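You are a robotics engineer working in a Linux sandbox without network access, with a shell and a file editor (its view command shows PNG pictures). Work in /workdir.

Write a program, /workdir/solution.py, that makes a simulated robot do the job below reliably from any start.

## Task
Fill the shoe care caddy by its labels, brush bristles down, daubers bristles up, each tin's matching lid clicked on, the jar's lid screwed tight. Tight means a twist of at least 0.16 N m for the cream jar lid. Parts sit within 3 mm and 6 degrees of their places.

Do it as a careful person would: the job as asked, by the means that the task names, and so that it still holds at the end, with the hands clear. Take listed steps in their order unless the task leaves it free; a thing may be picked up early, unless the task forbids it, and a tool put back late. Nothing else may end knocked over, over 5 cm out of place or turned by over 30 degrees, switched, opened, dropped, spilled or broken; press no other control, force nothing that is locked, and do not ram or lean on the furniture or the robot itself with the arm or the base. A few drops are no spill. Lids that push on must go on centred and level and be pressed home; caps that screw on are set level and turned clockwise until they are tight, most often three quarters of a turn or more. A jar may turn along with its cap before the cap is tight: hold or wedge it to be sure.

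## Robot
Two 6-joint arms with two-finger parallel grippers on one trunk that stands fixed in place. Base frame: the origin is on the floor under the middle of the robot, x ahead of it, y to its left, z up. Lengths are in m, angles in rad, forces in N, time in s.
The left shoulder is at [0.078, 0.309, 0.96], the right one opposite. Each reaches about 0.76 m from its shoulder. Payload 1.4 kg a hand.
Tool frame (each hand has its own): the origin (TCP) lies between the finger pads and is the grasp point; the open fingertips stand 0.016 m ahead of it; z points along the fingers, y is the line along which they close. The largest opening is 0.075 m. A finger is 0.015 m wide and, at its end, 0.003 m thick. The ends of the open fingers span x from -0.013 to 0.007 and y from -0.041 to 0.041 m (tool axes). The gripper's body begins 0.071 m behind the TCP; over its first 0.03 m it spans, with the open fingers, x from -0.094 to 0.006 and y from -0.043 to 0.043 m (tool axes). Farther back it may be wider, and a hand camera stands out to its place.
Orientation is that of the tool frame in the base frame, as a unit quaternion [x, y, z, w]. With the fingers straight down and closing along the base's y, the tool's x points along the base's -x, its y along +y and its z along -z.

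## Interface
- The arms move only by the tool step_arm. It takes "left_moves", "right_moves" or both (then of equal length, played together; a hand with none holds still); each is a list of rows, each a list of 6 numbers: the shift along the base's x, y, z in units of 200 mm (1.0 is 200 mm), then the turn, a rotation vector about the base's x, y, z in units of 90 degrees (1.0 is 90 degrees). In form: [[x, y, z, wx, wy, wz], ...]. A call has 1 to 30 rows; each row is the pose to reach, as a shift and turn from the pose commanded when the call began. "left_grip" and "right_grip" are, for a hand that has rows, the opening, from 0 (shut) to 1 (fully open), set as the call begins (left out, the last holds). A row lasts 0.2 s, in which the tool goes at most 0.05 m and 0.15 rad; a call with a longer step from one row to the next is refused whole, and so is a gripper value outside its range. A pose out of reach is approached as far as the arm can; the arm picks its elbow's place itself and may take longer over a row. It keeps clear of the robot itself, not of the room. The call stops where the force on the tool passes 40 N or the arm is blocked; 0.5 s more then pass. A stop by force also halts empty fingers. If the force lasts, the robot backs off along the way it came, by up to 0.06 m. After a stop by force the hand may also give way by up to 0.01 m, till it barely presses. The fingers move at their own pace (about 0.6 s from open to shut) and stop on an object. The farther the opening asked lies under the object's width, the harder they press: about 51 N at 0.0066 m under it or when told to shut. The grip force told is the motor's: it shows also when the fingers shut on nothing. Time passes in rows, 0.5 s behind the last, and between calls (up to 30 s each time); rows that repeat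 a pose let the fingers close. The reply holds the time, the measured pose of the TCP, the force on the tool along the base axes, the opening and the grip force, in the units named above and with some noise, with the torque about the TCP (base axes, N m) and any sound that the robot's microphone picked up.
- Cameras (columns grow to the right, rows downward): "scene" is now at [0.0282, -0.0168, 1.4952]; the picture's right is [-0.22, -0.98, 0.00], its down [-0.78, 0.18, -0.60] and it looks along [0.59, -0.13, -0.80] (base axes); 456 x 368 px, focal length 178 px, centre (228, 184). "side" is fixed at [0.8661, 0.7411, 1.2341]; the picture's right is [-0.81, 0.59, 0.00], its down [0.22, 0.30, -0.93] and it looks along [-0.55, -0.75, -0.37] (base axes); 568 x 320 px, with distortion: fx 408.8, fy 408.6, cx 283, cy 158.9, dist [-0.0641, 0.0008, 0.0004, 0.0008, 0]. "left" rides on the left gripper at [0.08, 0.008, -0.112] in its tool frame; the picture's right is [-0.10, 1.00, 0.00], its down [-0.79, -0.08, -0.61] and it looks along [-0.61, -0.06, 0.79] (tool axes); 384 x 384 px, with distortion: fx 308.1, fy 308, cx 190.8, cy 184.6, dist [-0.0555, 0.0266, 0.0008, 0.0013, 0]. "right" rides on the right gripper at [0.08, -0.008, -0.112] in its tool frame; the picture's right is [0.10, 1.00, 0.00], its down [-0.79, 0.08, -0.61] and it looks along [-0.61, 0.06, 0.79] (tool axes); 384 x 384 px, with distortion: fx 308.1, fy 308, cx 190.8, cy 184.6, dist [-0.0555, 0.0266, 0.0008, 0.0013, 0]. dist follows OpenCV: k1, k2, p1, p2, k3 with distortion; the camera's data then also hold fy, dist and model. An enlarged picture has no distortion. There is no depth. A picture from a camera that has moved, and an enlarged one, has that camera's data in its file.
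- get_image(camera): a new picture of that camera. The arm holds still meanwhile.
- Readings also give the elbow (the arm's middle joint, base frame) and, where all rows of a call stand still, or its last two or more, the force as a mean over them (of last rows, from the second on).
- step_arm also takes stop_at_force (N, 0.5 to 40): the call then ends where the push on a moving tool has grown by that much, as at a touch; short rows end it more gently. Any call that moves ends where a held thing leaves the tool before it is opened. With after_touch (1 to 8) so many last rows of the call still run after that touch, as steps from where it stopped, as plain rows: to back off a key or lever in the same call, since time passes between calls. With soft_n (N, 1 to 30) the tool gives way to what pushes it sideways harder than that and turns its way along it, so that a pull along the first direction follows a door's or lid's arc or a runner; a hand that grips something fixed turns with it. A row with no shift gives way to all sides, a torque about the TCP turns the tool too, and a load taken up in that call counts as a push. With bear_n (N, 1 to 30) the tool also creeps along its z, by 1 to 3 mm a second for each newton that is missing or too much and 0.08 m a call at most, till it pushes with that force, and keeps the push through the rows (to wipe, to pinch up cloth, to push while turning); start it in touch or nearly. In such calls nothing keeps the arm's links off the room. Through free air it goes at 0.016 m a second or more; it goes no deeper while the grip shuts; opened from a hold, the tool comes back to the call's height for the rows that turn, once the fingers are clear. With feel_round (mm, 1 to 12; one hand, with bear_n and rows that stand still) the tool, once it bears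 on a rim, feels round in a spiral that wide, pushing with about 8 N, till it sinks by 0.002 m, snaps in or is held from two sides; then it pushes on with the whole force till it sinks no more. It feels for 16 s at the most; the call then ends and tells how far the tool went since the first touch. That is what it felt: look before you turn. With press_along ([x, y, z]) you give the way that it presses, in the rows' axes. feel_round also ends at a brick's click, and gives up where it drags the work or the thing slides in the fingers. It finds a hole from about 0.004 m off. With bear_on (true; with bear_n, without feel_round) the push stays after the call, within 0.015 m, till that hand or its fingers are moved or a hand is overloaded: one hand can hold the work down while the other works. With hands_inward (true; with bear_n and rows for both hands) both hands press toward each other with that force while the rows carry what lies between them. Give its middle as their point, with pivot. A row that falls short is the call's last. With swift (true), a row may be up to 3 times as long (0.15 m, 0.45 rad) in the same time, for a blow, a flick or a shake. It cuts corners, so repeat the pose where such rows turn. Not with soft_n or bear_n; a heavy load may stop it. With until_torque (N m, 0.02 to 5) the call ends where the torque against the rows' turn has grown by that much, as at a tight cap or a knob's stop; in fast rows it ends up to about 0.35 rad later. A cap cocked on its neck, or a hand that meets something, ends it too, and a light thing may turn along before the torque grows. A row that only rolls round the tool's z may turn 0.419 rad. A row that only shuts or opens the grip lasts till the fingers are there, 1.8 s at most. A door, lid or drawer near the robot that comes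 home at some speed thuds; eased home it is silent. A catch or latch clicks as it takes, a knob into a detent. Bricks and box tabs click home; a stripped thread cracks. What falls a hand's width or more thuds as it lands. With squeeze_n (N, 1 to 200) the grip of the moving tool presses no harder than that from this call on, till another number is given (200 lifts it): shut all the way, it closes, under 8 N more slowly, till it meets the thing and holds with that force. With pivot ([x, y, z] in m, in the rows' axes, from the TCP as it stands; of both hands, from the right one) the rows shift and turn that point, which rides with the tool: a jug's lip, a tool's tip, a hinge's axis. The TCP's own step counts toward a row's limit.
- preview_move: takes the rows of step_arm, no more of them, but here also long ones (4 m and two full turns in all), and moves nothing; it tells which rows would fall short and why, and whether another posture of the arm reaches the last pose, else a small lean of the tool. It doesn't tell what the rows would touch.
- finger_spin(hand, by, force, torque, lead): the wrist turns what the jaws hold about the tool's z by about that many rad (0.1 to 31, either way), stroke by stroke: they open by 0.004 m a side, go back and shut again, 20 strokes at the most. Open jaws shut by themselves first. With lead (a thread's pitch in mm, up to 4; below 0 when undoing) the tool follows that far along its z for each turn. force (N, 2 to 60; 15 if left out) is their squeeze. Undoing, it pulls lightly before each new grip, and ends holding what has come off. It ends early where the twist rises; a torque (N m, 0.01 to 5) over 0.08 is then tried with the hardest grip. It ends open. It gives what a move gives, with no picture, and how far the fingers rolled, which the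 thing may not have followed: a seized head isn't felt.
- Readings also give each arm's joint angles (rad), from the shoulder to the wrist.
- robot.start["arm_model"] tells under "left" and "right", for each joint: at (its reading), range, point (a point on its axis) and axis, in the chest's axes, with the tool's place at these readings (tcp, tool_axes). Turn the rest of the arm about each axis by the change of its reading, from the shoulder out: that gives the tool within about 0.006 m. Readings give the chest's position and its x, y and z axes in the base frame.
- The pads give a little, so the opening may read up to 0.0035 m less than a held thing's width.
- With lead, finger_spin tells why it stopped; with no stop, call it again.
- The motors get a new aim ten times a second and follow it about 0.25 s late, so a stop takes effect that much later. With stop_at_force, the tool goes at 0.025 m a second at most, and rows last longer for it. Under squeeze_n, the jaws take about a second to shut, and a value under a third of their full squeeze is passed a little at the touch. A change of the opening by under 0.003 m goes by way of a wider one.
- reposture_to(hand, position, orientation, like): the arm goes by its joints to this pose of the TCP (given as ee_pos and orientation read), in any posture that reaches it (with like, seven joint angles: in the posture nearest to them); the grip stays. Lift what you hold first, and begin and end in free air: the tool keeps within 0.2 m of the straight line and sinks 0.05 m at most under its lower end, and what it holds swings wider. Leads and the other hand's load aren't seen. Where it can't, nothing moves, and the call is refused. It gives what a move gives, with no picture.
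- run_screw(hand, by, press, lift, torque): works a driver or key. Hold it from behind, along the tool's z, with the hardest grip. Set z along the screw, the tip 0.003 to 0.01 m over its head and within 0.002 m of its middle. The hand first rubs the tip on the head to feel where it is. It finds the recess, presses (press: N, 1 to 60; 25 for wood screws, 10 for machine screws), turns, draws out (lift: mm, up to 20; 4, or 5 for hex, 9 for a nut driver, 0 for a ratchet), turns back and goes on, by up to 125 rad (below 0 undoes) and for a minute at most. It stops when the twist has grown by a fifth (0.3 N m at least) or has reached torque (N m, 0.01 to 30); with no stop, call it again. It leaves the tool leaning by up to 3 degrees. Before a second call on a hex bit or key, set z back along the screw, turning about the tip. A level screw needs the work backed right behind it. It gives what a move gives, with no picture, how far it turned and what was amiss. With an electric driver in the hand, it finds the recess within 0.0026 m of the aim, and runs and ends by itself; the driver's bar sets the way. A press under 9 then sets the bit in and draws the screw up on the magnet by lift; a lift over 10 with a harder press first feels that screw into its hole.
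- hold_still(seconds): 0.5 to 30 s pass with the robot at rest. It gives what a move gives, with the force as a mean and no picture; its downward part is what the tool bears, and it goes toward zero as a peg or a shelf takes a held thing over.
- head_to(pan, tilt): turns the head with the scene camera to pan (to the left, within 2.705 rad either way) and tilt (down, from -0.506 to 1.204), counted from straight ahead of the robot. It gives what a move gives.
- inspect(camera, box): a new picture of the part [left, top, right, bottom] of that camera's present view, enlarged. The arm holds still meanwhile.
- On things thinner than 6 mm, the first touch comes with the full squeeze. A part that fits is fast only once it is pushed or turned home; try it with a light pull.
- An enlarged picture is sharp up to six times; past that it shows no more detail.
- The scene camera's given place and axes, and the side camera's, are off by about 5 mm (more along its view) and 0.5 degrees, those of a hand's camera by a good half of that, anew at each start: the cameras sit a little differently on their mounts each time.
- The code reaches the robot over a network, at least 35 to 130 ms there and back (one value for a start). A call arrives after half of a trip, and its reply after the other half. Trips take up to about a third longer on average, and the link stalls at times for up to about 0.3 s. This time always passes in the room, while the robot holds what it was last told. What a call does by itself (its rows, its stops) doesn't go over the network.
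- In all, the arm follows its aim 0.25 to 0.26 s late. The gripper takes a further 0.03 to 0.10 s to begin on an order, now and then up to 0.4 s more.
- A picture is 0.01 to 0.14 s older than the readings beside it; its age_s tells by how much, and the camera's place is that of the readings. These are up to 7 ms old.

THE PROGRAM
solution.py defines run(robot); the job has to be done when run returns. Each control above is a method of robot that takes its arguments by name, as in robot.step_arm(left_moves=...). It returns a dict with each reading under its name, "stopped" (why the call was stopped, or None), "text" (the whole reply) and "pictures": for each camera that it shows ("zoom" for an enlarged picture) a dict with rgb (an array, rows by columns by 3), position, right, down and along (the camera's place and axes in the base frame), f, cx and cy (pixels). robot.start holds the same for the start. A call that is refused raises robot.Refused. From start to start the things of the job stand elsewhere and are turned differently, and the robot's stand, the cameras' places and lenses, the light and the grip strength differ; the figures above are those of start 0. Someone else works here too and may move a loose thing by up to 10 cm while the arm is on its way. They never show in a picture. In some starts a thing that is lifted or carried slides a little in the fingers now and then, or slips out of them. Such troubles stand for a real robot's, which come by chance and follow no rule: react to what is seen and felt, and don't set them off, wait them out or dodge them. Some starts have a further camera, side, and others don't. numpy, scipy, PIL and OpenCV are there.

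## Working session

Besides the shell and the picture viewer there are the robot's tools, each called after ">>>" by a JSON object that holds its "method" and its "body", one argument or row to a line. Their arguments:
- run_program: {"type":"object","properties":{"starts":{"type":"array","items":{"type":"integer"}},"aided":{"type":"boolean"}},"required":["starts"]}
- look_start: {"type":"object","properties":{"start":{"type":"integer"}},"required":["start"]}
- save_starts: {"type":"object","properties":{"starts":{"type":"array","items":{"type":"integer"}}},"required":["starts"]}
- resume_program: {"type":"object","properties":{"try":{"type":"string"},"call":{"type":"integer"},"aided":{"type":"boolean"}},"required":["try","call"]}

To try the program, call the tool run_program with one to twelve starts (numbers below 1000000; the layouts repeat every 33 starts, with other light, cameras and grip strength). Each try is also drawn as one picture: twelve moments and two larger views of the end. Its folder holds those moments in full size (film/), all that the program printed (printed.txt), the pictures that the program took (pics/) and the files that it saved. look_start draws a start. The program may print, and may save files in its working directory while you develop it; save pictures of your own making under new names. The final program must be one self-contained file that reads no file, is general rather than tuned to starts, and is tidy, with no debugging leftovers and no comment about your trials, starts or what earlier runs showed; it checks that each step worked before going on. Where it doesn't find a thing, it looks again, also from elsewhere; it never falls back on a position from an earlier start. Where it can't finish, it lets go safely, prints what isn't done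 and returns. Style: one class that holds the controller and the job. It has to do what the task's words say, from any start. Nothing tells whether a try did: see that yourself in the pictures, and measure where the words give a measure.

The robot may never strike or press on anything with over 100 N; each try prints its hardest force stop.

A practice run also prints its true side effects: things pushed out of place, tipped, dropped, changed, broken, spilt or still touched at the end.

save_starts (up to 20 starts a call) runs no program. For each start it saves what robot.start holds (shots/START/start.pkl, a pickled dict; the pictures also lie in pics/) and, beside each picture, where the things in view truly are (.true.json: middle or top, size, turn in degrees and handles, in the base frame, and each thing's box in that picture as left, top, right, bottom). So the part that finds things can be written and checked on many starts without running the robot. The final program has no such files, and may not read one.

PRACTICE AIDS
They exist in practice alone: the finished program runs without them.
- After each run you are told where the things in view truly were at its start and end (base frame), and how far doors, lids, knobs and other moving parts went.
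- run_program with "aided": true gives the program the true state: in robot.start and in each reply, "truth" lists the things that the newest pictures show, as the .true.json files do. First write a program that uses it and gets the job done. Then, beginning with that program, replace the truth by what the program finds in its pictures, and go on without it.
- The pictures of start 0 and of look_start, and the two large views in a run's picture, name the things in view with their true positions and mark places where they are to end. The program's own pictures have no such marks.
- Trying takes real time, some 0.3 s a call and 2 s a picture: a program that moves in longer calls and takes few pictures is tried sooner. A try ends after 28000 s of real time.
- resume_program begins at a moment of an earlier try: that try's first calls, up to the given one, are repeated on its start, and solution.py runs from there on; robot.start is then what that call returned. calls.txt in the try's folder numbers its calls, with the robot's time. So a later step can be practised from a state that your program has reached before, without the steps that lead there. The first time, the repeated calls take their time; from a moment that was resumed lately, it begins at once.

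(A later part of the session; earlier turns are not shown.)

```bash
cd /workdir && wc -l src/*.py && sed -n 1,420p solution.py
```

```text
   210 src/a_head.py
   101 src/a_head2.py
   246 src/b_tables.py
    18 src/c_aaa.py
   210 src/c_vision.py
   277 src/d_survey.py
   273 src/e_arm.py
   240 src/f_plan.py
   394 src/g_job.py
  1969 total
"""Fills the shoe care caddy by its labels and closes the tins and the jar.

All poses are 4 x 4 matrices in the caddy's frame: origin on the work board under the
caddy's middle, x away from the robot, y to its left, z up. Tables are in millimetres.
"""
from types import SimpleNamespace as Record

import cv2
import numpy as np
from scipy.spatial.transform import Rotation

MM = 0.001
DEG = np.pi / 180
X, Y, Z = np.eye(3)


# ---------------------------------------------------------------- geometry

def pose(shift=(0, 0, 0), turn=(0, 0, 0)):
    """Poses from shifts and rotation vectors, singly or in stacks."""
    shift, turn = np.broadcast_arrays(np.asarray(shift, float), np.asarray(turn, float))
    T = np.zeros(shift.shape[:-1] + (4, 4))
    T[..., :3, :3] = Rotation.from_rotvec(turn.reshape(-1, 3).copy()).as_matrix().reshape(T[..., :3, :3].shape)
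    T[..., :3, 3] = shift
    T[..., 3, 3] = 1
    return T


def spin(axis, angle):
    return pose(turn=np.asarray(angle, float)[..., None] * axis)


def inv(T):
    out = T.copy()
    out[..., :3, :3] = np.swapaxes(T[..., :3, :3], -1, -2)
    out[..., :3, 3] = -np.einsum('...ji,...j->...i', T[..., :3, :3], T[..., :3, 3])
    return out


def apply(T, points):
    """Carries (n, 3) points by a pose or a stack of poses."""
    return points @ np.swapaxes(T[..., :3, :3], -1, -2) + T[..., None, :3, 3]


def gap(A, B):
    """Shift and rotation vector that lead from pose A to pose B."""
    R = B[..., :3, :3] @ np.swapaxes(A[..., :3, :3], -1, -2)
    turn = Rotation.from_matrix(R.reshape(-1, 3, 3)).as_rotvec().reshape(R.shape[:-1])
    return np.concatenate([B[..., :3, 3] - A[..., :3, 3], turn], -1)


def moved(T, step):
    """The pose after a shift and a turn about its own origin; undoes gap."""
    step = np.asarray(step, float)
    out = pose(turn=step[..., 3:]) @ T
    out[..., :3, 3] = T[..., :3, 3] + step[..., :3]
    return out


def raised(T, height):
    return pose(np.asarray(height, float)[..., None] * Z) @ T


def frame(origin, *axes):
    """The pose whose axes come nearest to the given ones."""
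    u, _, vt = np.linalg.svd(np.column_stack(axes))
    T = pose(origin)
    T[:3, :3] = u @ vt
    return T


def norm(v):
    return np.linalg.norm(v, axis=-1)


def unit(v):
    return v / (norm(v)[..., None] + 1e-12)


def alike(A, B, shift, turn):
    """Whether two poses differ by less than this shift and this turn."""
    step = gap(A, B)
    return bool(norm(step[:3]) < shift and norm(step[3:]) < turn)


def slope(T):
    """Angle between a pose's z and the vertical."""
    return np.arccos(np.clip(T[..., 2, 2], -1, 1))


def box_distance(points, boxes):
    """Signed distance to the nearest of some boxes (x0, x1, y0, y1, z0, z1)."""
    best = np.full(points.shape[:-1], np.inf)
    for box in boxes:
        d = np.maximum(box[::2] - points, points - box[1::2])
        best = np.minimum(best, norm(np.maximum(d, 0)) + np.minimum(d.max(-1), 0))
    return best


# ---------------------------------------------------------------- outlines and shapes

def contour(corners, paints, closed=True, spacing=4.0, normal=Z):
    """Edge points along a polygon; its inside lies to the left, seen against the normal."""
    corners = np.array(corners, float)
    ends = np.roll(corners, -1, 0) if closed else corners[1:]
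    points, tangents = [], []
    for a, b in zip(corners, ends):
        n = max(1, round(norm(b - a) / spacing))
        points += [a + (b - a) * (k + 0.5) / n for k in range(n)]
        tangents += [unit(b - a)] * n
    return Record(points=np.array(points) * MM, tangents=np.array(tangents), outward=np.cross(tangents, normal),
                  paints=np.tile([PAINTS.index(p) for p in paints], (len(points), 1)))


def rectangle(x0, x1, y0, y1, z):
    return [(x0, y0, z), (x1, y0, z), (x1, y1, z), (x0, y1, z)]


def circle(x, y, z, radius, n=32):
    radius /= np.cos(np.pi / n)
    return [(x + radius * np.cos(a), y + radius * np.sin(a), z) for a in np.arange(n) * 2 * np.pi / n]


def joined(records):
    return Record(**{key: np.concatenate([vars(r)[key] for r in records]) for key in vars(records[0])})


def picked(record, index):
    return Record(**{key: value[index] for key, value in vars(record).items()})


def carried(T, edges):
    R = T[:3, :3].T
    return Record(points=apply(T, edges.points), tangents=edges.tangents @ R, outward=edges.outward @ R,
                  paints=edges.paints)


def loft(profile, core=(0, 0)):
    """A solid whose profile (radius, height, paint from there on) is swept round a rectangular core."""
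    r, z = np.array([row[:2] for row in profile], float).T * MM
    paints = np.array([PAINTS.index(row[2]) for row in profile[:-1]])
    core = np.array(core) * MM
    if core.any():
        anchors, angles = [], []
        corners = core * [(1, 1), (-1, 1), (-1, -1), (1, -1)]
        for k, (a, b) in enumerate(zip(corners, np.roll(corners, -1, 0))):
            n = round(norm(b - a) / 0.004)
            anchors += [a] * 5 + [a + (b - a) * (i + 0.5) / n for i in range(n)]
            angles += list(k + np.linspace(0, 1, 5)) + [k + 1] * n
        anchors, angles = np.array(anchors), np.array(angles) * np.pi / 2
    else:
        n = 56 if r.max() > 0.015 else 28
        anchors, angles = np.zeros((n, 2)), np.arange(n) * 2 * np.pi / n
    radial = np.column_stack([np.cos(angles), np.sin(angles), 0 * angles])
    anchors = np.column_stack([anchors, 0 * angles]) * (r > 0)[:, None, None]
    points = anchors + r[:, None, None] * radial + z[:, None, None] * Z
    dr, dz = unit(np.column_stack([np.diff(r), np.diff(z)])).T
    normals = dz[:, None, None] * radial - dr[:, None, None] * Z

    step = np.roll(points, -1, 1) - points
    area = norm(np.cross(points[1:] - points[:-1], step[1:] + step[:-1])).ravel()
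    draw = np.searchsorted(np.cumsum(area), (np.arange(400) + 0.5) / 400 * area.sum())
    i, j = np.unravel_index(draw, normals.shape[:2])
    t = 0.1 + 0.8 * (np.arange(400) * 0.618 % 1)[:, None]
    t = np.where(r[i, None] == 0, np.sqrt(t), np.where(r[i + 1, None] == 0, 1 - np.sqrt(t), t))
    skin = Record(points=points[i, j] * (1 - t) + points[i + 1, j] * t, normals=normals[i, j], paints=paints[i])

    convex = dr[:-1] * dz[1:] - dz[:-1] * dr[1:] > 1e-3
    slabs = [(min(r[k], r[k + 1]), z[k], z[k + 1]) for k in range(len(dz)) if z[k + 1] - z[k] > 0.9 * MM]
    return Record(points=points, normals=normals, tangents=np.cross(Z, radial), paints=paints, convex=convex,
                  skin=skin, hull=points[1:-1][convex][:, ::2].reshape(-1, 3), slabs=slabs, core=core,
                  half=core + r.max(), height=z.max(), round=not core.any())


def shape_distance(shape, T, points):
    """Signed distance from points to a lofted solid at pose T."""
    p = (points - T[:3, 3]) @ T[:3, :3]
    over = abs(p[..., :2]) - shape.core
    reach = norm(np.maximum(over, 0)) + np.minimum(over.max(-1), 0)
    best = np.full(reach.shape, np.inf)
    for radius, low, high in shape.slabs:
        a, b = reach - radius, np.maximum(low - p[..., 2], p[..., 2] - high)
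        best = np.minimum(best, np.hypot(np.maximum(a, 0), np.maximum(b, 0)) + np.minimum(np.maximum(a, b), 0))
    return best


def outline(shape, T, eye):
    """The silhouette and the paint borders that a lofted solid shows to an eye."""
    P, N, paints = shape.points, shape.normals, shape.paints
    facing = (N * (apply(inv(T), eye[None]) - P[:-1])).sum(-1)
    below, above = facing[:-1] > 0, facing[1:] > 0
    i, j = np.nonzero((below != above) & shape.convex[:, None])
    found = [Record(points=P[i + 1, j], tangents=shape.tangents[j], outward=N[i, j] + N[i + 1, j],
                    paints=np.column_stack([paints[i + above[i, j]], 0 * i]))]
    i, j = np.nonzero(below & above & (paints[:-1] != paints[1:])[:, None])
    found.append(Record(points=P[i + 1, j], tangents=shape.tangents[j], outward=unit(P[i + 2, j] - P[i + 1, j]),
                        paints=np.column_stack([paints[i], paints[i + 1]])))
    for i, j in zip(*np.nonzero(facing * np.roll(facing, -1, 1) < 0)):
        k = (j + 1) % P.shape[1]
        t = facing[i, j] / (facing[i, j] - facing[i, k])
        a, b = P[i:i + 2, j] * (1 - t) + P[i:i + 2, k] * t
        n = int(norm(b - a) / 0.0025)
        if n:
            found.append(Record(points=a + (b - a) * (np.arange(n)[:, None] + 0.5) / n,
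                                tangents=np.tile(unit(b - a), (n, 1)), outward=np.tile(N[i, j], (n, 1)),
                                paints=np.tile([paints[i], 0], (n, 1))))
    edges = joined(found)
    return carried(T, picked(edges, edges.paints[:, 0] > 0))


# ---------------------------------------------------------------- the robot

JOINT_LOW = np.array([-2.58, -1.536, 0.42, -1.536, 0.035, -2.059]) + 0.04
JOINT_HIGH = np.array([2.58, 2.059, 3.054, 1.536, 3.107, 2.059]) - 0.04
JOINT_MIDDLE = np.array([0.3, 0.6, 1.3, 0.9, np.pi / 2, 0])
# With these joint angles the hand is beside the robot, out of the head camera's view of the table.
PARKED = np.array([-1.0, -0.15, 1.7, 1.35, np.pi / 2, 0])
UPPER_ARM, FOREARM, FOREARM_RISE = 0.264, 0.245, 0.06
TRUNK = np.array([(-0.3, 0.182, -0.44, 0.44, 0.8, 0.928), (0.0, 0.12, 0.24, 0.36, 0.8, 1.02),
                  (0.0, 0.12, -0.36, -0.24, 0.8, 1.02), (-0.06, 0.06, -0.06, 0.06, 0.8, 1.6)])
FINGERS_DOWN = spin(Y, np.pi)
FULL_OPENING = 75.2 * MM
# How far into the margins below a grasp may go when there is no other, and how far one stroke turns a cap.
GRAZE = 5 * MM
STROKE = 150 * DEG
# The push (N) that keeps the jar from turning in its pocket, and the twist (N m) beyond the wrist's drag that is tight.
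JAR_PRESS = 30.0
TIGHT_TWIST = 0.21

# How far a joint sags from its aim, how far the aim must lead it against friction, and half its gear's play.
SAG = np.array([0, 0.2, 0.2, 0.05, 0, 0]) * DEG
FRICTION_LEAD = np.array([0.35, 1.2, 0.7, 0.55, 0.65, 0.55]) * DEG
PLAY = 0.2 * DEG
STIFFNESS = np.array([80, 85, 95, 25, 13, 10])
# A one-row kick moves a joint by a share of what it exceeds a threshold by, with some scatter.
KICK_THRESHOLD = np.array([0.8, 2.0, 1.6, 0.85, 1.25, 1.1]) * DEG
KICK_SHARE = np.array([0.35, 0.5, 0.65, 0.55, 0.5, 0.4])
KICK_SCATTER = np.array([0.08, 0.08, 0.12, 0.05, 0.03, 0.05]) * DEG
JOINT_CHOICES = np.arange(1, 64)[:, None] >> np.arange(6) & 1

# An arm's errors: joint zeros, joint gains, gear play, the arm's stand, and a rest that holds only nearby.
ERROR_MEAN = np.r_[np.zeros(12), np.array([0.2, 0.08, 0.05, 0.12, 0.12, 0.2]) * DEG, np.zeros(12)]
ERROR_SPREAD = np.r_[np.array([1.0, 1.0, 1.2, 2.5, 2.5, 2.5]) * DEG, [0.003, 0.005, 0.005, 0.012, 0.012, 0.004],
                     [0.08 * DEG] * 6, [10 * MM] * 3, [0.8 * DEG] * 3, [0.7 * MM] * 3, [0.18 * DEG] * 3]

# The finger's silhouette in the hand camera: tool x, distance outside the pad, tool z.
FINGER_OUTLINE = [(7, 23.4, -54.2), (7, 6.7, -14.3), (7, 1.8, 12.8), (4.8, 0, 15.1), (-8, 0, 14.1), (-40.5, 0, -33.3)]
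NIP = np.array([-0.5, 0, 11]) * MM

# Balls (x, y, z, radius) round a shut finger and round the gripper's body, each with a margin.
FINGER_BALLS = np.array([(x, thick / 2, z, thick / 2 + margin) for z, thick, margin, back in (
    (14, 2.5, 1.2, -7), (10, 3, 1.5, -9), (6, 3.7, 1.8, -12), (2, 4.5, 2, -15), (-2.5, 5.5, 2, -18), (-7, 6.7, 2, -21),
    (-12, 8.3, 2.5, -24.5), (-17, 10, 2.5, -28), (-23, 12, 3, -32), (-30, 14, 3, -38), (-38, 17, 3, -44),
    (-47, 21, 3, -50), (-58, 25, 3, -59)) for x in np.linspace(back, 7 - thick / 2, 3)]
    + [(x, y, z, 9) for x, z, thick in ((-47, -34, 14), (-59, -40, 16), (-70, -46, 19), (-81, -52, 22), (-91, -57, 26),
                                        (-89, -68, 26), (-74, -64, 26)) for y in sorted({7, thick - 7})]) * MM
BODY_BALLS = np.array([(x, y, -82, 16) for x in (-85, -58, -30, -3) for y in (-34, 0, 34)]
                      + [(-44, 0, -118, 35), (-44, 0, -155, 35), (10, 0, -122, 12), (34, 0, -119, 11),
                         (56, 0, -116, 11), (80, 0, -112, 21)]) * MM
WRIST_BALLS = np.array([(0, 0, 0, 45), (35, 0, 55, 40), (74, 0, 0, 38), (74, 0, 55, 38)]) * MM
FOREARM_BALLS = np.array([(120, 0, 60, 40), (185, 0, 60, 40)]) * MM


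def links(side, q):
    """Shoulder, elbow, wrist, hand and tool of an arm, from its stand, for joint angles or stacks of them."""
    shoulder = spin(Z, -side * q[..., 0]) @ pose(0.02 * X, q[..., 1:2] * Y)
    elbow = shoulder @ pose(UPPER_ARM * Z, (q[..., 2:3] - np.pi / 2) * Y)
    wrist = elbow @ pose(FOREARM * X + FOREARM_RISE * Z, q[..., 3:4] * Y)
    hand = wrist @ pose(0.074 * X, side * (q[..., 4:5] - np.pi / 2) * Z)
    tool = hand @ spin(X, -side * q[..., 5]) @ pose((0.1663, 0, -0.044), np.pi / 2 * Y)
    return shoulder, elbow, wrist, hand, tool


def joints(side, tool):
    """Joint angles for tool poses given from the arm's stand; NaN where out of reach."""
    hand = tool[..., :3, 3] - 0.044 * tool[..., :3, 0] - 0.1663 * tool[..., :3, 2]
    azimuth = np.arctan2(hand[..., 1], hand[..., 0])
    M = spin(Z, -azimuth) @ tool @ spin(Y, -np.pi / 2)
    pitch = np.arctan2(-M[..., 2, 0], M[..., 0, 0])
    out = norm(hand[..., :2]) - 0.02 - 0.074 * np.cos(pitch)
    up = hand[..., 2] + 0.074 * np.sin(pitch)
    forearm = np.hypot(FOREARM, FOREARM_RISE)
    cosine = (out ** 2 + up ** 2 - UPPER_ARM ** 2 - forearm ** 2) / (2 * UPPER_ARM * forearm)
    bend = np.arccos(np.where(abs(cosine) <= 1, cosine, np.nan))
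    lean = np.arctan2(out, up) - np.arctan2(forearm * np.sin(bend), UPPER_ARM + forearm * np.cos(bend))
    elbow = bend + np.arctan2(FOREARM_RISE, FOREARM)
    return np.stack([-side * azimuth, lean, elbow, pitch - lean - elbow + np.pi / 2,
                     np.pi / 2 + side * np.arcsin(np.clip(M[..., 1, 0], -1, 1)),
                     -side * np.arctan2(-M[..., 1, 2], M[..., 1, 1])], -1)


def jacobian(side, q, hold):
    """How a frame on the tool shifts and turns with each joint, in the stand's axes."""
    frames = links(side, q + np.vstack([np.zeros(6), 1e-5 * np.eye(6)]))[-1] @ hold
    return gap(frames[0], frames[1:]).T / 1e-5


def burden(q):
    """By what factor each joint's friction grows with the weight that it carries."""
    elbow, wrist, hand = (norm(link[..., :2, 3]) for link in links(1, q)[1:4])
    factor = np.ones(q.shape)
    factor[..., 1] = 0.15 + elbow + wrist + hand
    factor[..., 3] += abs(hand - wrist) / 0.074
    return factor


def joint_room(q):
    """The least distance of any joint from its limits; negative when out of reach."""
    return np.nan_to_num(np.minimum(q - JOINT_LOW, JOINT_HIGH - q).min(-1), nan=-1.0)


# ---------------------------------------------------------------- the work station

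# Each paint's colour, lit from above and balanced by the board, and the shades that it takes in shadow and gloss.
COLOURS = {
    'any': ((128, 128, 128), 0.0, 9.0),
    'board': ((137, 158, 125), 0.4, 1.5),
    'rim': ((200, 170, 120), 0.4, 1.5),
    'wood': ((140, 88, 54), 0.3, 1.6),
    'pocket': ((100, 60, 38), 0.2, 2.0),
    'paper': ((240, 235, 215), 0.4, 1.3),
    'metal': ((175, 178, 168), 0.4, 1.6),
    'black': ((42, 42, 41), 0.1, 1.7),
    'black wax': ((64, 64, 61), 0.3, 2.0),
    'hair': ((46, 36, 25), 0.15, 1.8),
    'brown': ((130, 78, 43), 0.3, 1.5),
    'brown wax': ((88, 58, 42), 0.3, 1.7),
    'red': ((163, 35, 29), 0.3, 1.5),
    'red wax': ((125, 47, 44), 0.3, 1.6),
    'green': ((68, 114, 87), 0.25, 1.5),
    'china': ((215, 215, 203), 0.45, 1.4),
    'cream': ((245, 238, 198), 0.45, 1.3),
    'beech': ((185, 143, 85), 0.35, 1.4),
    'yellow': ((236, 203, 112), 0.35, 1.3),
}
# An upright face is darker, and the board's light shifts its hue.
SIDE_SHADE, SIDE_HUE = 0.6, np.array([-0.08, -0.13])
PAINTS = list(COLOURS)
TYPICAL, DARKEST, BRIGHTEST = (np.array([c[k] for c in COLOURS.values()], float) for k in range(3))
# Bare metal mirrors its surroundings, so its colour tells little.
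TRUST = np.array([0.3 if paint == 'metal' else 1.0 for paint in PAINTS])

BOARD_HEIGHT = 0.76
TABLE = np.array([-190, 600, -800, 800, -50, -11]) * MM
BOARD = np.array([-152.5, 112.5, -410, 410, -11, 0]) * MM
STANDS = [(10, 190), (-55, 190)]
FIXTURES = np.array([(-94, 94, -153, 153, 0, 8), (-91, 8, -150, 150, 0, 21), (8, 91, -150, 150, 0, 27),
                     (8, 91, -150, -48, 0, 42)] + [(x - 16, x + 16, y - 16, y + 16, 0, 25) for x, y in STANDS]) * MM
GROUND = np.vstack([TABLE, BOARD, FIXTURES])
# The holes in the caddy and the stands: x, y, half length, half width, the radius round that, floor.
HOLES = np.array([(-36.5, y, 0, 0, radius, 10) for y, radius in ((111, 27), (37, 27), (-37, 27), (-111, 23.4))]
                 + [(63.8, 82.4, 20, 61, 0, 10), (63.9, -21, 13.6, 18.7, 0, 10), (65.5, -73.8, 0, 0, 7.5, 10),
                    (65.5, -123.8, 0, 0, 7.5, 10)] + [(x, y, 0, 0, 7.5, 0) for x, y in STANDS]) * MM
# Behind the board are the rack, its spare shelf, a cloth, the shoes and the spray bottle; to its right is a wall.
KEEP_OUT = np.array([(177, 450, -58, 202, -11, 6), (177, 450, -58, 202, 128, 156), (205, 450, -58, 202, 0, 190),
                     (118, 450, 222, 500, -11, 7), (238, 450, -200, -58, -11, 65), (132, 450, -345, -205, -11, 122),
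                     (195, 450, -380, -200, -11, 160), (250, 450, -380, -172, -11, 260),
                     (158, 265, -450, -378, -11, 240), (-300, 600, -900, -645, -760, 900)]) * MM
UNDER_SHELF = np.array([122, 450, -110, 250, -20, 130]) * MM
# By how many degrees the fingers may meet a part askew, to turn it as they close, where no square grasp will do.
ASKEW = {'brush': (4, 7, 10, 13), 'block': (11, 22, 33), 'lid': (8,), 'cap': (8,)}
# How much better a picture must fit a part that lies on its side or upside down, than one that stands.
ODDNESS = {'tin': (0, 0.3, 0.3), 'lid': (0, 0.3, 0.3), 'cap': (0, 0.3, 0.3), 'jar': (0, 0, 0.2),
           'brush': (0, 0.15, 0.15), 'dauber': (0, 0.25, 0.3), 'block': (0, 0.05, 0.05)}
REST_SPOTS = np.array([(-60, -230, 0), (-60, 270, 0), (-100, -310, 0), (-100, 320, 0), (-127, -60, 0), (-127, 60, 0),
                       (20, -220, 0), (20, 290, 0)] + [(-127, y, 0) for y in (-240, -180, -120, 0, 120, 180, 240)]) * MM
WORK_AREA = np.array([-190, 175, -530, 540, -11, 60]) * MM

LABELS = joined([contour(rectangle(*label), ('paper', 'wood'), spacing=5.0) for label in (
    [(-86.8, -69.6, y - 28.15, y + 28.15, 22.5) for y in (111, 37, -37, -111)]
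    + [(17.2, 34.5, 54.4, 110.6, 27.9), (17.2, 34.5, -44.2, 2.1, 27.9),
       (17.2, 34.5, -97.3, -50.9, 42.9), (17.2, 34.5, -147.3, -100.9, 42.9)])])
LANDMARKS = joined(
    [LABELS,
     contour(rectangle(-145.7, -131.6, -50.1, 50.1, 0.5), ('paper', 'board'), spacing=6.0),
     contour(rectangle(-148.8, 108.8, -406.3, 406.3, 0.3), ('board', 'rim'), spacing=7.0)]
    + [contour(rim, ('pocket', 'wood'), spacing=6.0) for rim in (
        [circle(-36.5, y, 21, 26.9) for y in (111, 37, -37)]
        + [circle(-36.5, -111, 21, 23.3), circle(65.5, -73.8, 42, 7.4, 14), circle(65.5, -123.8, 42, 7.4, 14),
           rectangle(43.7, 83.9, 21.5, 143.3, 27), rectangle(50.3, 77.5, -39.6, -2.4, 27)])])


def tin_shape(paint):
    return loft([(0, 0, paint), (24.9, 0, paint), (26, 1.1, paint), (26, 12.3, paint), (26.6, 12.8, paint),
                 (26.6, 14.2, paint), (25.3, 14.7, 'metal'), (25.3, 25.6, 'metal'), (24.8, 26.2, 'metal'),
                 (24, 26.9, f'{paint} wax'), (0, 26.9, paint)])


def lid_shape(paint, radius, height):
    return loft([(0, 0, paint), (radius, 0, paint), (radius - 0.4, height - 0.8, paint), (0, height, paint)])


def dauber_shape(paint):
    return loft([(0, 0, 'beech'), (6, 0, 'beech'), (7, 1, 'beech'), (7, 66.3, 'beech'), (12.4, 74, 'beech'),
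                 (12.4, 81.3, 'beech'), (11.6, 82.2, 'beech'), (10.3, 82.4, paint), (10.8, 97.4, paint),
                 (0, 98, paint)])


JAR = loft([(0, 0, 'china'), (20.4, 0, 'china'), (22.6, 2.3, 'china'), (22.6, 16.1, 'green'), (22.6, 35.8, 'china'),
            (22.6, 38.4, 'china'), (21.6, 40.1, 'china'), (19.4, 40.8, 'china'), (19.4, 51.2, 'china'),
            (18.9, 52, 'china'), (18.2, 52, 'cream'), (0, 52, 'cream')])
BRUSH = loft([(0, 0, 'any'), (0.01, 0, 'any'), (0.01, 4, 'hair'), (0.01, 21.8, 'beech'), (2.2, 22.4, 'beech'),
              (3.8, 24, 'beech'), (4.4, 26.2, 'beech'), (4.4, 32.6, 'beech'), (3.8, 34.8, 'beech'),
              (2.2, 36.4, 'beech'), (0.01, 37, 'beech'), (0, 37, 'beech')], core=(55.6, 14.6))
BLOCK = loft([(r, z, 'yellow') for r, z in ((0, 0), (0.01, 0), (1, 0.27), (1.73, 1), (2, 2), (2, 32), (1.73, 33),
                                            (1, 33.73), (0.01, 34), (0, 34))], core=(15.9, 10.8))

# The block's faces, the printed one first, each with x along its longer side.
BLOCK_FACES = pose(17 * MM * Z) @ np.array(
    [pose(turn=turn * np.pi / 2) @ pose(half * MM * Z) for turn, half in (
        (0 * Y, 17), (2 * Y, 17), (Y, 18), (-Y, 18), (X, 13), (-X, 13))])


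def grasps_of(shape, nips):
    """Tool poses on a solid that put the nip at these (x, height, depth), pitched all round; with their costs."""
    sides = np.pi / 2 * np.array([0 * Z] if shape.round or shape.half[0] > 0.03 else [0 * Z, Z, X, -X])
    table = [(pose(np.array([x, 0, height]) * MM, side) @ spin(Y, pitch) @ FINGERS_DOWN
              @ pose(-NIP + depth * MM * Z), 0.15 * rank + 0.2 * side.any())
             for rank, (x, height, depth) in enumerate(nips) for side in sides for pitch in np.arange(-36, 36) * 5 * DEG
             if not side[0] or abs(height * MM - shape.height / 2) < 0.1 * MM]
```

```bash
cd /workdir && sed -n 421,800p solution.py
```

```text
    tools, costs = (np.array(column) for column in zip(*table))
    palm = np.vstack([BODY_BALLS, [(x * MM, 0, -0.06, 0.008) for x in range(-60, 10, 10)]])
    free = (shape_distance(shape, np.eye(4), apply(tools, palm[:, :3])) > palm[:, 3]).all(1)
    return Record(tools=tools[free], costs=costs[free],
                  widths=abs(tools[free, :3, 1]) @ np.r_[2 * shape.half, shape.height])


def part(name, kind, shape, nips, slot=None, depth=0, on=None):
    """A thing to stow, which goes so deep into its slot (x, y, rim) or onto another part."""
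    seat = pose((np.array(slot) - depth * Z) * MM, np.pi / 2 * Z) if slot else None
    grasps = grasps_of(shape, nips)
    return Record(name=name, kind=kind, shape=shape, grasps=grasps, seat=seat, depth=depth * MM, on=on,
                  lift=0.03 if kind == 'dauber' else 0.015, pose=None, last=None, before=None, picked=False,
                  placed=False, done=False, moves=0, failures=0, doubts=0, penalty=np.zeros((2, len(grasps.costs))))


def all_parts():
    """The parts in the order in which they least hinder one another."""
    block_nips = [(0, 17, 1), (0, 23, 0), (0, 28, 0), (0, 17, -6), (0, 17, -11)]
    parts = [part('suede block', 'block', BLOCK, block_nips, (63.9, -21, 27), 16.8),
             part('brush', 'brush', BRUSH, [(0, 27, 0), (0, 30, 0), (20, 28, 0), (-20, 28, 0)], (63.8, 82.4, 27), 16.8)]
    lid_nips = [(0, 9.5, 0), (0, 11, 0)]
    for paint, y in (('black', 111), ('brown', 37), ('red', -37)):
        tin = part(f'{paint} tin', 'tin', tin_shape(paint), [(0, 20.5, 0)], (-36.5, y, 21), 10.7)
        parts += [tin, part(f'{paint} lid', 'lid', lid_shape(paint, 28.4, 15), lid_nips, depth=11.7, on=tin)]
    jar = part('cream jar', 'jar', JAR, [(0, 24, 4), (0, 29, 0)], (-36.5, -111, 21), 10.7)
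    return parts + [
        jar, part('jar lid', 'cap', lid_shape('green', 23.3, 16), lid_nips, depth=12.5, on=jar),
        part('black dauber', 'dauber', dauber_shape('black'), [(0, 76, 4)], (65.5, -73.8, 42), 32),
        part('white dauber', 'dauber', dauber_shape('china'), [(0, 76, 4)], (65.5, -123.8, 42), 32)]


def ground_height(points):
    height = np.full(points.shape[:-1], TABLE[5])
    for box in GROUND[1:]:
        over = ((points[..., :2] > box[0:4:2]) & (points[..., :2] < box[1:4:2])).all(-1)
        height = np.where(over, np.maximum(height, box[5]), height)
    return height


def ground_distance(points):
    """Signed distance to the table, the board, the rack's foot and the caddy with its holes."""
    over = abs(points[..., None, :2] - HOLES[:, :2]) - HOLES[:, 2:4]
    sideways = norm(np.maximum(over, 0)) + np.minimum(over.max(-1), 0) - HOLES[:, 4]
    in_hole = np.minimum(-sideways, points[..., 2:] - HOLES[:, 5]).max(-1)
    return np.maximum(box_distance(points, [*GROUND, KEEP_OUT[0]]), in_hole)


def way_up(T):
    """Straight up, but slanting toward the robot where the rack's shelf hangs over."""
    return Z - X * (box_distance(T[..., :3, 3], [UNDER_SHELF]) < 0)[..., None]


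def levelled(shape, T):
    """The pose turned about the solid's middle till the face that is most nearly down lies level."""
    up = T[2, :3]
    faces = [Z * np.sign(up[2])] + ([unit(up * (1, 1, 0))] if shape.round else [X * np.sign(up[0]), Y * np.sign(up[1])])
    face = T[:3, :3] @ max(faces, key=lambda face: face @ up)
    centre = middle(shape, T)
    return pose(centre, unit(np.cross(face, Z)) * np.arccos(min(face[2], 1))) @ pose(-centre) @ T


def resting(shape, T):
    """The nearby pose in which a solid lies flat on what is under its middle."""
    centre, level = middle(shape, T), levelled(shape, T)
    sagging = spin(np.cross(Z, level[:3, 2]), np.arange(-6, 7) * DEG * (abs(level[2, 2]) < 0.5))
    flat = pose(centre) @ sagging @ pose(-centre) @ level
    flat = raised(flat, ground_height(centre) - apply(flat, shape.hull)[..., 2].min(1))
    return flat[middle(shape, flat)[:, 2].argmin()]


def tippings(shape, T, on_caddy):
    """Poses in which a solid is tipped over an edge or a corner of the board that is near, or any way on the caddy."""
    centre, level = middle(shape, T), levelled(shape, T)
    over = np.maximum(BOARD[0:4:2] - centre[:2], centre[:2] - BOARD[1:4:2])
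    ways = [np.sign(centre[k]) * (X, Y)[k] for k in (0, 1) if -0.012 < over[k] < shape.half.max() + 0.015]
    ways += [unit(sum(ways))] if len(ways) == 2 else []
    tips = [angle * way for way in ways for angle in (13, 25)] + [20 * way for way in (X, Y, -X, -Y) if on_caddy]
    return [pose(centre, np.cross(Z, tip) * DEG) @ pose(-centre) @ level for tip in tips]


def lookalikes(part, T):
    """Other attitudes in which the part looks much the same: the block rolled or wedged, anything else turned over."""
    over = T[2, 2] < (0.5 if part.kind == 'jar' else 0)
    wedged = (40, -40) if part.picked else ()
    angles = (90, 180, 270, *wedged) if part.kind == 'block' else (180,) if over else ()
    half = part.shape.height / 2 * Z
    return [T @ pose(half, angle * DEG * Y) @ pose(-half) for angle in angles]


def contacts(shape, T, others):
    """Points all over a solid, and how far each is from the ground and from the other solids."""
    points = apply(T, np.vstack([shape.hull[::2], shape.skin.points[::2]]))
    return points, np.min([ground_distance(points)] + [
        shape_distance(other, place, points) for other, place in others
        if norm(middle(other, place) - middle(shape, T)).min() < 0.13], 0)


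def wobble(shape, T, others):
    """How far a solid is from lying firmly: the widest gap to a support, on any side of its middle."""
    points, gaps = contacts(shape, T, others)
    sides = (points - middle(shape, T)) @ spin(Z, np.arange(8) * 45 * DEG)[:, :3, 0].T > -2 * MM
    return np.where(sides, abs(gaps)[:, None], np.inf).min(0).max()


def resting_turns(shape):
    """The ways a solid can rest, each in several yaws and about its middle: upright, on a side, upside down."""
    half_turn = spin(Z, np.arange(12) * 15 * DEG)
    full_turn = spin(Z, np.arange(16) * 22.5 * DEG)
    upright = half_turn[:1] if shape.round else half_turn
    sides = [spin(X, np.pi / 2)] + ([spin(Y, np.pi / 2)] if not shape.round and shape.half[0] < shape.height else [])
    lying = np.concatenate([full_turn @ side for side in sides])
    return [turns @ pose(-shape.height / 2 * Z) for turns in (upright, lying, upright @ spin(X, np.pi))]


def middle(shape, T):
    return T[..., :3, 3] + T[..., :3, 2] * shape.height / 2


def symmetries(shape):
    """Turns about its own axis that leave a solid as it was."""
    return spin(Z, np.arange(0, 360, 15 if shape.round else 180) * DEG)


def turned_like(shape, T, other):
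    """The pose T, turned about the solid's own axis to come nearest to the other pose."""
    turn = (inv(T) @ other)[:3, :3]
    angle = np.arctan2(turn[1, 0] - turn[0, 1], turn[0, 0] + turn[1, 1])
    return T @ spin(Z, angle if shape.round else np.pi * round(angle / np.pi))


def leanings(angles, axis, height):
    """No tilt, and tilts to both sides by some degrees, about an axis through a solid at some height."""
    angles = np.r_[0, angles, np.negative(angles)] * DEG
    return pose(height * Z, angles[:, None] * axis) @ pose(-height * Z), abs(angles)


class CaddyJob:
    """The robot's controller and the job that it does."""

    def __init__(self, robot):
        self.robot = robot
        self.random = np.random.default_rng(0)
        self.parts = all_parts()
        self.arms = [self.new_arm('left', 1), self.new_arm('right', -1)]
        self.base = np.eye(4)
        self.scene = None
        self.reply = robot.start
        self.sounds = ''
        self.searches = 0

    def solids(self, *without):
        """Shape and pose of each part whose place is known."""
        return [(p.shape, p.pose) for p in self.parts if p.pose is not None and not any(p is w for w in without)]

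    # ------------------------------------------------------------ pictures

    @staticmethod
    def view_of(picture, camera):
        """A picture with the pose of its camera."""
        return Record(image=picture['rgb'].astype(np.float32), camera=camera, f=picture['f'],
                      centre=np.array([picture['cx'], picture['cy']]) - 0.5, gain=np.ones(3), hand=None)

    @staticmethod
    def project(view, points):
        p = (points - view.camera[:3, 3]) @ view.camera[:3, :3]
        return p[..., :2] / np.maximum(p[..., 2:], 1e-3) * view.f + view.centre

    @staticmethod
    def sample(image, pixels):
        flat = pixels.reshape(-1, 2).astype(np.float32)
        grid = np.resize(flat, (len(flat) // 512 + 1, 512, 2))
        values = cv2.remap(image, grid, None, cv2.INTER_LINEAR, borderMode=cv2.BORDER_REPLICATE)
        return values.reshape(-1, *image.shape[2:])[:len(flat)].reshape(pixels.shape[:-1] + image.shape[2:])

    @staticmethod
    def framed(view, pixels, margin=3):
        return ((pixels > margin) & (pixels < np.array(view.image.shape[1::-1]) - 1 - margin)).all(-1)

    @staticmethod
    def likeness(colours, paints, side):
        """How well balanced colours fit the paints with these indices, on faces that are so far upright (0 to 1)."""
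        def hue(c):
            c = c + 0.08 * c.sum(-1, keepdims=True) + 6
            return np.log(c[..., ::2] / c[..., 1:2])

        side = np.asarray(side, float)
        seen, wanted = hue(colours) - side[..., None] * SIDE_HUE, hue(TYPICAL[paints])
        share = np.clip((seen * wanted).sum(-1) / ((wanted ** 2).sum(-1) + 1e-6), 0.8 - 0.15 * side, 1.2)
        miss = norm(seen - share[..., None] * wanted) / (0.06 + 0.06 * side + 0.12 * norm(wanted))
        shade = (colours.sum(-1) + 1) / TYPICAL[paints].sum(-1) / (1 - side * (1 - SIDE_SHADE))
        off = np.log(np.clip(shade, DARKEST[paints] + 1e-6, BRIGHTEST[paints]) / shade) / 0.2
        return np.where(np.asarray(paints) > 0, np.exp(-0.5 * (miss ** 2 + off ** 2)), 1.0)

    def any_likeness(self, colours, paints):
        return np.maximum(self.likeness(colours, paints, 0), self.likeness(colours, paints, 1))

    def visible(self, view, points, solids=(), fixtures=True):
        """Which points the view shows, past the gripper, the caddy and the given (shape, pose) solids."""
        pixels = self.project(view, points)
        shown = self.framed(view, pixels)
        if view.hand:
            cover = self.sample(view.hand.mask, pixels)
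            outside = abs(apply(inv(view.hand.tool), points)[:, 1]) > view.hand.opening / 2 - 0.5 * MM
            shown &= (cover < 1.5) & ~((cover > 0) & outside)
        steps = np.array([1.5, 3, 5, 8, 12, 17, 23, 30, 39, 50, 63, 78, 96, 118]) * MM
        sight = view.camera[:3, 3] - points[shown, None]
        rays = points[shown, None] + unit(sight) * steps[:, None]
        if view.hand:
            rays = np.concatenate([rays, points[shown, None] + sight * np.arange(0.4, 0.95, 0.06)[:, None]], 1)
        depth = box_distance(rays, FIXTURES) if fixtures else np.ones(rays.shape[:2])
        for shape, T in solids:
            depth = np.minimum(depth, shape_distance(shape, T, rays))
        shown[shown] = depth.min(1, initial=1.0) > -0.25 * MM
        return shown

    def edge_candidates(self, view, edges, axes, spread, reach):
        """The steps in colour across each expected edge, and how a motion about the axes shifts that edge."""
        pixels = self.project(view, edges.points)
        along = unit(self.project(view, edges.points + 1e-4 * edges.tangents) - pixels)
        across = along[:, ::-1] * [1, -1]
        across *= np.sign(((self.project(view, edges.points + 1e-4 * edges.outward) - pixels) * across)
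                          .sum(1))[:, None]
        nudges = axes @ pose(*np.split(spread.T * 0.01, 2, 1)) @ inv(axes)
        jacobian = ((self.project(view, apply(nudges, edges.points)) - pixels) * across).sum(-1).T * 100
        width = np.clip(reach * np.median(norm(jacobian)), 3.5, 90)
        pitch = 0.5 if width < 12 else 1.0
        offsets = np.arange(-round(width / pitch) - 8, round(width / pitch) + 9) * pitch
        line = pixels[:, None] + offsets[:, None] * across[:, None]
        profile = sum(self.sample(view.image, line + k * along[:, None]) for k in (-1, 0, 1)) * view.gain / 3
        n = round(1 / pitch)
        step = np.roll(profile, -n, 1) - np.roll(profile, n, 1)
        size = norm(step)
        before, after = np.roll(size, 1, 1), np.roll(size, -1, 1)
        peak = (size >= before) & (size > after) & (size > 7) & (abs(offsets) <= width) & self.framed(view, line)
        contrast = size / (norm(profile) + 60)
        strength = np.where(peak, contrast / (contrast + 0.12), 0)
        row = np.arange(len(pixels))[:, None]
        best = np.argsort(-strength, 1)[:, :10]
        place = offsets + 0.5 * pitch * (after - before) / np.maximum(2 * size - before - after, 1e-6)

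        inner, outer = edges.paints[:, :1], edges.paints[:, 1:]
        agrees = (unit(step[row, best]) * unit(TYPICAL[outer] - TYPICAL[inner])).sum(-1)
        fits_in = self.any_likeness(profile[row, np.maximum(best - 3 * n, 0)], inner)
        beyond = profile[row, np.minimum(best + 3 * n, len(offsets) - 1)]
        fits_out = np.where(outer > 0, self.any_likeness(beyond, outer), 1 - self.any_likeness(beyond, inner))
        polarity = np.where(outer > 0, np.clip(agrees * 2, 0, 1), 1.0)
        polarity = np.where(inner == PAINTS.index('pocket'), np.maximum(polarity, 0.5), polarity)
        strength = strength[row, best] * (0.25 + 0.75 * fits_in) * (0.5 + 0.5 * fits_out) * polarity
        return Record(jacobian=jacobian, places=place[row, best], strength=strength, width=np.full(len(pixels), width))

    def align(self, views, edges_in, axes, spread):
        """Finds the small motion about the axes that lays expected edges on those in the pictures.

        edges_in(view, motion) gives the visible edges after a motion; spread is a root of the motion's
        covariance. The result holds the motion, its six numbers, their covariance and the share of edges met.
        """
        x = np.zeros(6)
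        fit = Record(motion=np.eye(4), step=x, covariance=spread @ spread.T, support=0.0, count=0)
        for reach, tries in ((2.5, 48), (0.8, 16), (0.0, 1), (0.0, 1)):
            seen = [(view, edges_in(view, fit.motion)) for view in views]
            seen = [self.edge_candidates(view, edges, axes, spread, reach)
                    for view, edges in seen if len(edges.points)]
            if not seen:
                break
            found = joined(seen)
            J, n = found.jacobian, len(found.width)
            worth = min(1.0, 40 / n)
            steps = self.random.normal(size=(tries, 6)) * reach / 2.2 * (np.arange(tries) > 0)[:, None]
            widest = max(found.width.max() / 6, 1.0)
            for scale in np.geomspace(widest, max(widest / 3, 0.6), 7):
                miss = found.places - (steps @ J.T)[..., None]
                pull = found.strength * np.exp(-0.5 * (miss / scale) ** 2)
                total = pull.sum(-1)
                weight = pull / (total[..., None] + 0.15) * worth / (0.6 * scale) ** 2
                information = (J.T * weight.sum(-1)[:, None]) @ J
                push = (weight * miss).sum(-1) @ J - (x + steps)
                steps += np.linalg.solve(information + np.eye(6), push[..., None])[..., 0]
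            best = np.argmax(worth * np.log1p(total / 0.15).sum(1) - 0.5 * ((x + steps) ** 2).sum(1))
            x = x + steps[best]
            fit = Record(motion=axes @ pose(*np.split(spread @ x, 2)) @ inv(axes), step=spread @ x,
                         covariance=spread @ np.linalg.solve(information[best] + np.eye(6), spread.T),
                         support=float(np.mean(total[best] / (total[best] + 0.15))), count=n)
        return fit

    def fit_shape(self, views, shape, T, sigma, axes=None, others=(), fixtures=True):
        """Refines the pose of a solid; sigma (mm, degrees) is about the axes, or else about its middle."""
        def edges_in(view, motion):
            edges = outline(shape, motion @ T, view.camera[:3, 3])
            return picked(edges, self.visible(view, edges.points, [(shape, motion @ T), *others], fixtures))

        if axes is None:
            axes = pose(middle(shape, T))
        spread = np.diag(np.array(sigma) * np.repeat([MM, DEG], 3))
        if shape.round:
            own = axes[:3, :3].T @ T[:3, 2]
            spread[3:] -= np.outer(own, own) @ spread[3:]
        fit = self.align(views, edges_in, axes, spread)
        fit.pose = fit.motion @ T
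        return fit

    def colour_fit(self, view, shape, T, others=()):
        """How well the solid's paints show where expected, less how far they spill past its outline."""
        eye = view.camera[:3, 3]
        solids = [(shape, T), *others]
        points = apply(T, shape.skin.points)
        normals = shape.skin.normals @ T[:3, :3].T
        facing = (normals * unit(eye - points)).sum(1)
        shown = (facing > 0.15) & self.visible(view, points, solids)
        edges = outline(shape, T, eye)
        edges = picked(edges, (edges.paints[:, 1] == 0) & self.visible(view, edges.points, solids))
        if shown.sum() < 12 or len(edges.points) < 6:
            return 0.0
        paints = shape.skin.paints[shown]
        fits = self.likeness(self.sample(view.image, self.project(view, points[shown])) * view.gain, paints,
                             np.clip(1.2 - 1.4 * normals[shown, 2], 0, 1))
        weight = TRUST[paints] * facing[shown] / np.sqrt(np.bincount(paints, facing[shown])[paints])
        beyond = self.sample(view.image, self.project(view, edges.points + 4 * MM * unit(edges.outward)))
        spill = self.likeness(beyond * view.gain, edges.paints[:, 0], 0)
        return float(np.average(fits, weights=weight) - 0.4 * spill.mean())

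    def print_fit(self, view, T, others=()):
        """How well the block's print shows on its top, and on no other face."""
        score = 0.0
        for index, face in enumerate(T @ BLOCK_FACES):
            line, blank = (apply(face, np.array([(x, y, 0) for x in range(-12, 13) for y in ys]) * MM)
                           for ys in ((-2, -1, 0, 1, 2), (-7.5, 7.5)))
            if (face[:3, 2] @ unit(view.camera[:3, 3] - face[:3, 3]) > 0.2
                    and self.visible(view, np.vstack([line, blank]), others).mean() > 0.9):
                dark, light = (self.sample(view.image, self.project(view, p)).mean() for p in (line, blank))
                ink = np.clip((0.96 - dark / light) / 0.1, 0, 1)
                score += ink - 0.6 if index == 0 else -ink
        return score

    def balance(self, view, gain):
        """Scales the view's colours so that the board has its own; keeps the given gain if it is out of sight."""
        grid = np.mgrid[BOARD[0] + 0.01:BOARD[1]:0.012, BOARD[2] + 0.01:BOARD[3]:0.012, :1].reshape(3, -1).T
        grid = grid[(ground_height(grid) < MM) & self.visible(view, grid)]
        red, green, blue = colours = self.sample(view.image, self.project(view, grid)).T
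        board = (green > red) & (green < 1.35 * red) & (green > 1.08 * blue) & (green < 1.7 * blue) & (green > 60)
        view.gain = TYPICAL[PAINTS.index('board')] / np.median(colours[:, board], 1) if board.sum() > 12 else gain

    def label_contrast(self, view, motions):
        """How much brighter than their surroundings the labels look after each motion of the caddy."""
        light = np.log(cv2.GaussianBlur(view.image[..., 2], (0, 0), 1.5) + 15)
        labels = picked(LABELS, slice(None, None, 3))
        inside, outside = (self.project(view, apply(motions, labels.points + step * MM * labels.outward))
                           for step in (-3.5, 4.5))
        contrast = np.clip(self.sample(light, inside) - self.sample(light, outside), -0.5, 0.7)
        shown = self.framed(view, inside) & self.framed(view, outside)
        return (contrast * shown).sum(-1)

    def fit_landmarks(self, view, axes, spread, guess=np.eye(4)):
        """The motion from where the view expects the caddy and the board to where it shows them."""
        def edges_in(seen_from, motion):
            edges = carried(motion @ guess, marks)
            return picked(edges, self.framed(seen_from, self.project(seen_from, edges.points)))

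        from_guess = Record(**{**vars(view), 'camera': inv(guess) @ view.camera})
        steep = unit(from_guess.camera[:3, 3] - LANDMARKS.points)[:, 2] > 0.12
        marks = picked(LANDMARKS, steep & self.visible(from_guess, LANDMARKS.points, self.solids()))
        fit = self.align([view], edges_in, axes, spread)
        fit.motion = fit.motion @ guess
        return fit

    # ------------------------------------------------------------ finding things

    def zoom(self, camera, lens, pixels, most=6.0):
        """An enlarged picture of the camera that just takes in these pixels of its plain view."""
        size = np.array(lens['rgb'].shape[1::-1], float)
        low, high = pixels.min(0), pixels.max(0)
        half = size / 2 * np.clip(((high - low) / size).max(), 1 / most, 1)
        centre = np.clip((low + high) / 2, half, size - half)
        box = np.r_[centre - half, centre + half].round().astype(int).tolist()
        return self.call('inspect', camera=camera, box=box)['pictures']['zoom']

    def scene_view(self, points, tiles=1):
        """One view of these points through the head camera, joined from enlarged pictures side by side."""
        pixels = self.project(self.view_of(self.scene.lens, self.scene.camera), points)
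        (left, top), (right, bottom) = pixels.min(0), pixels.max(0)
```

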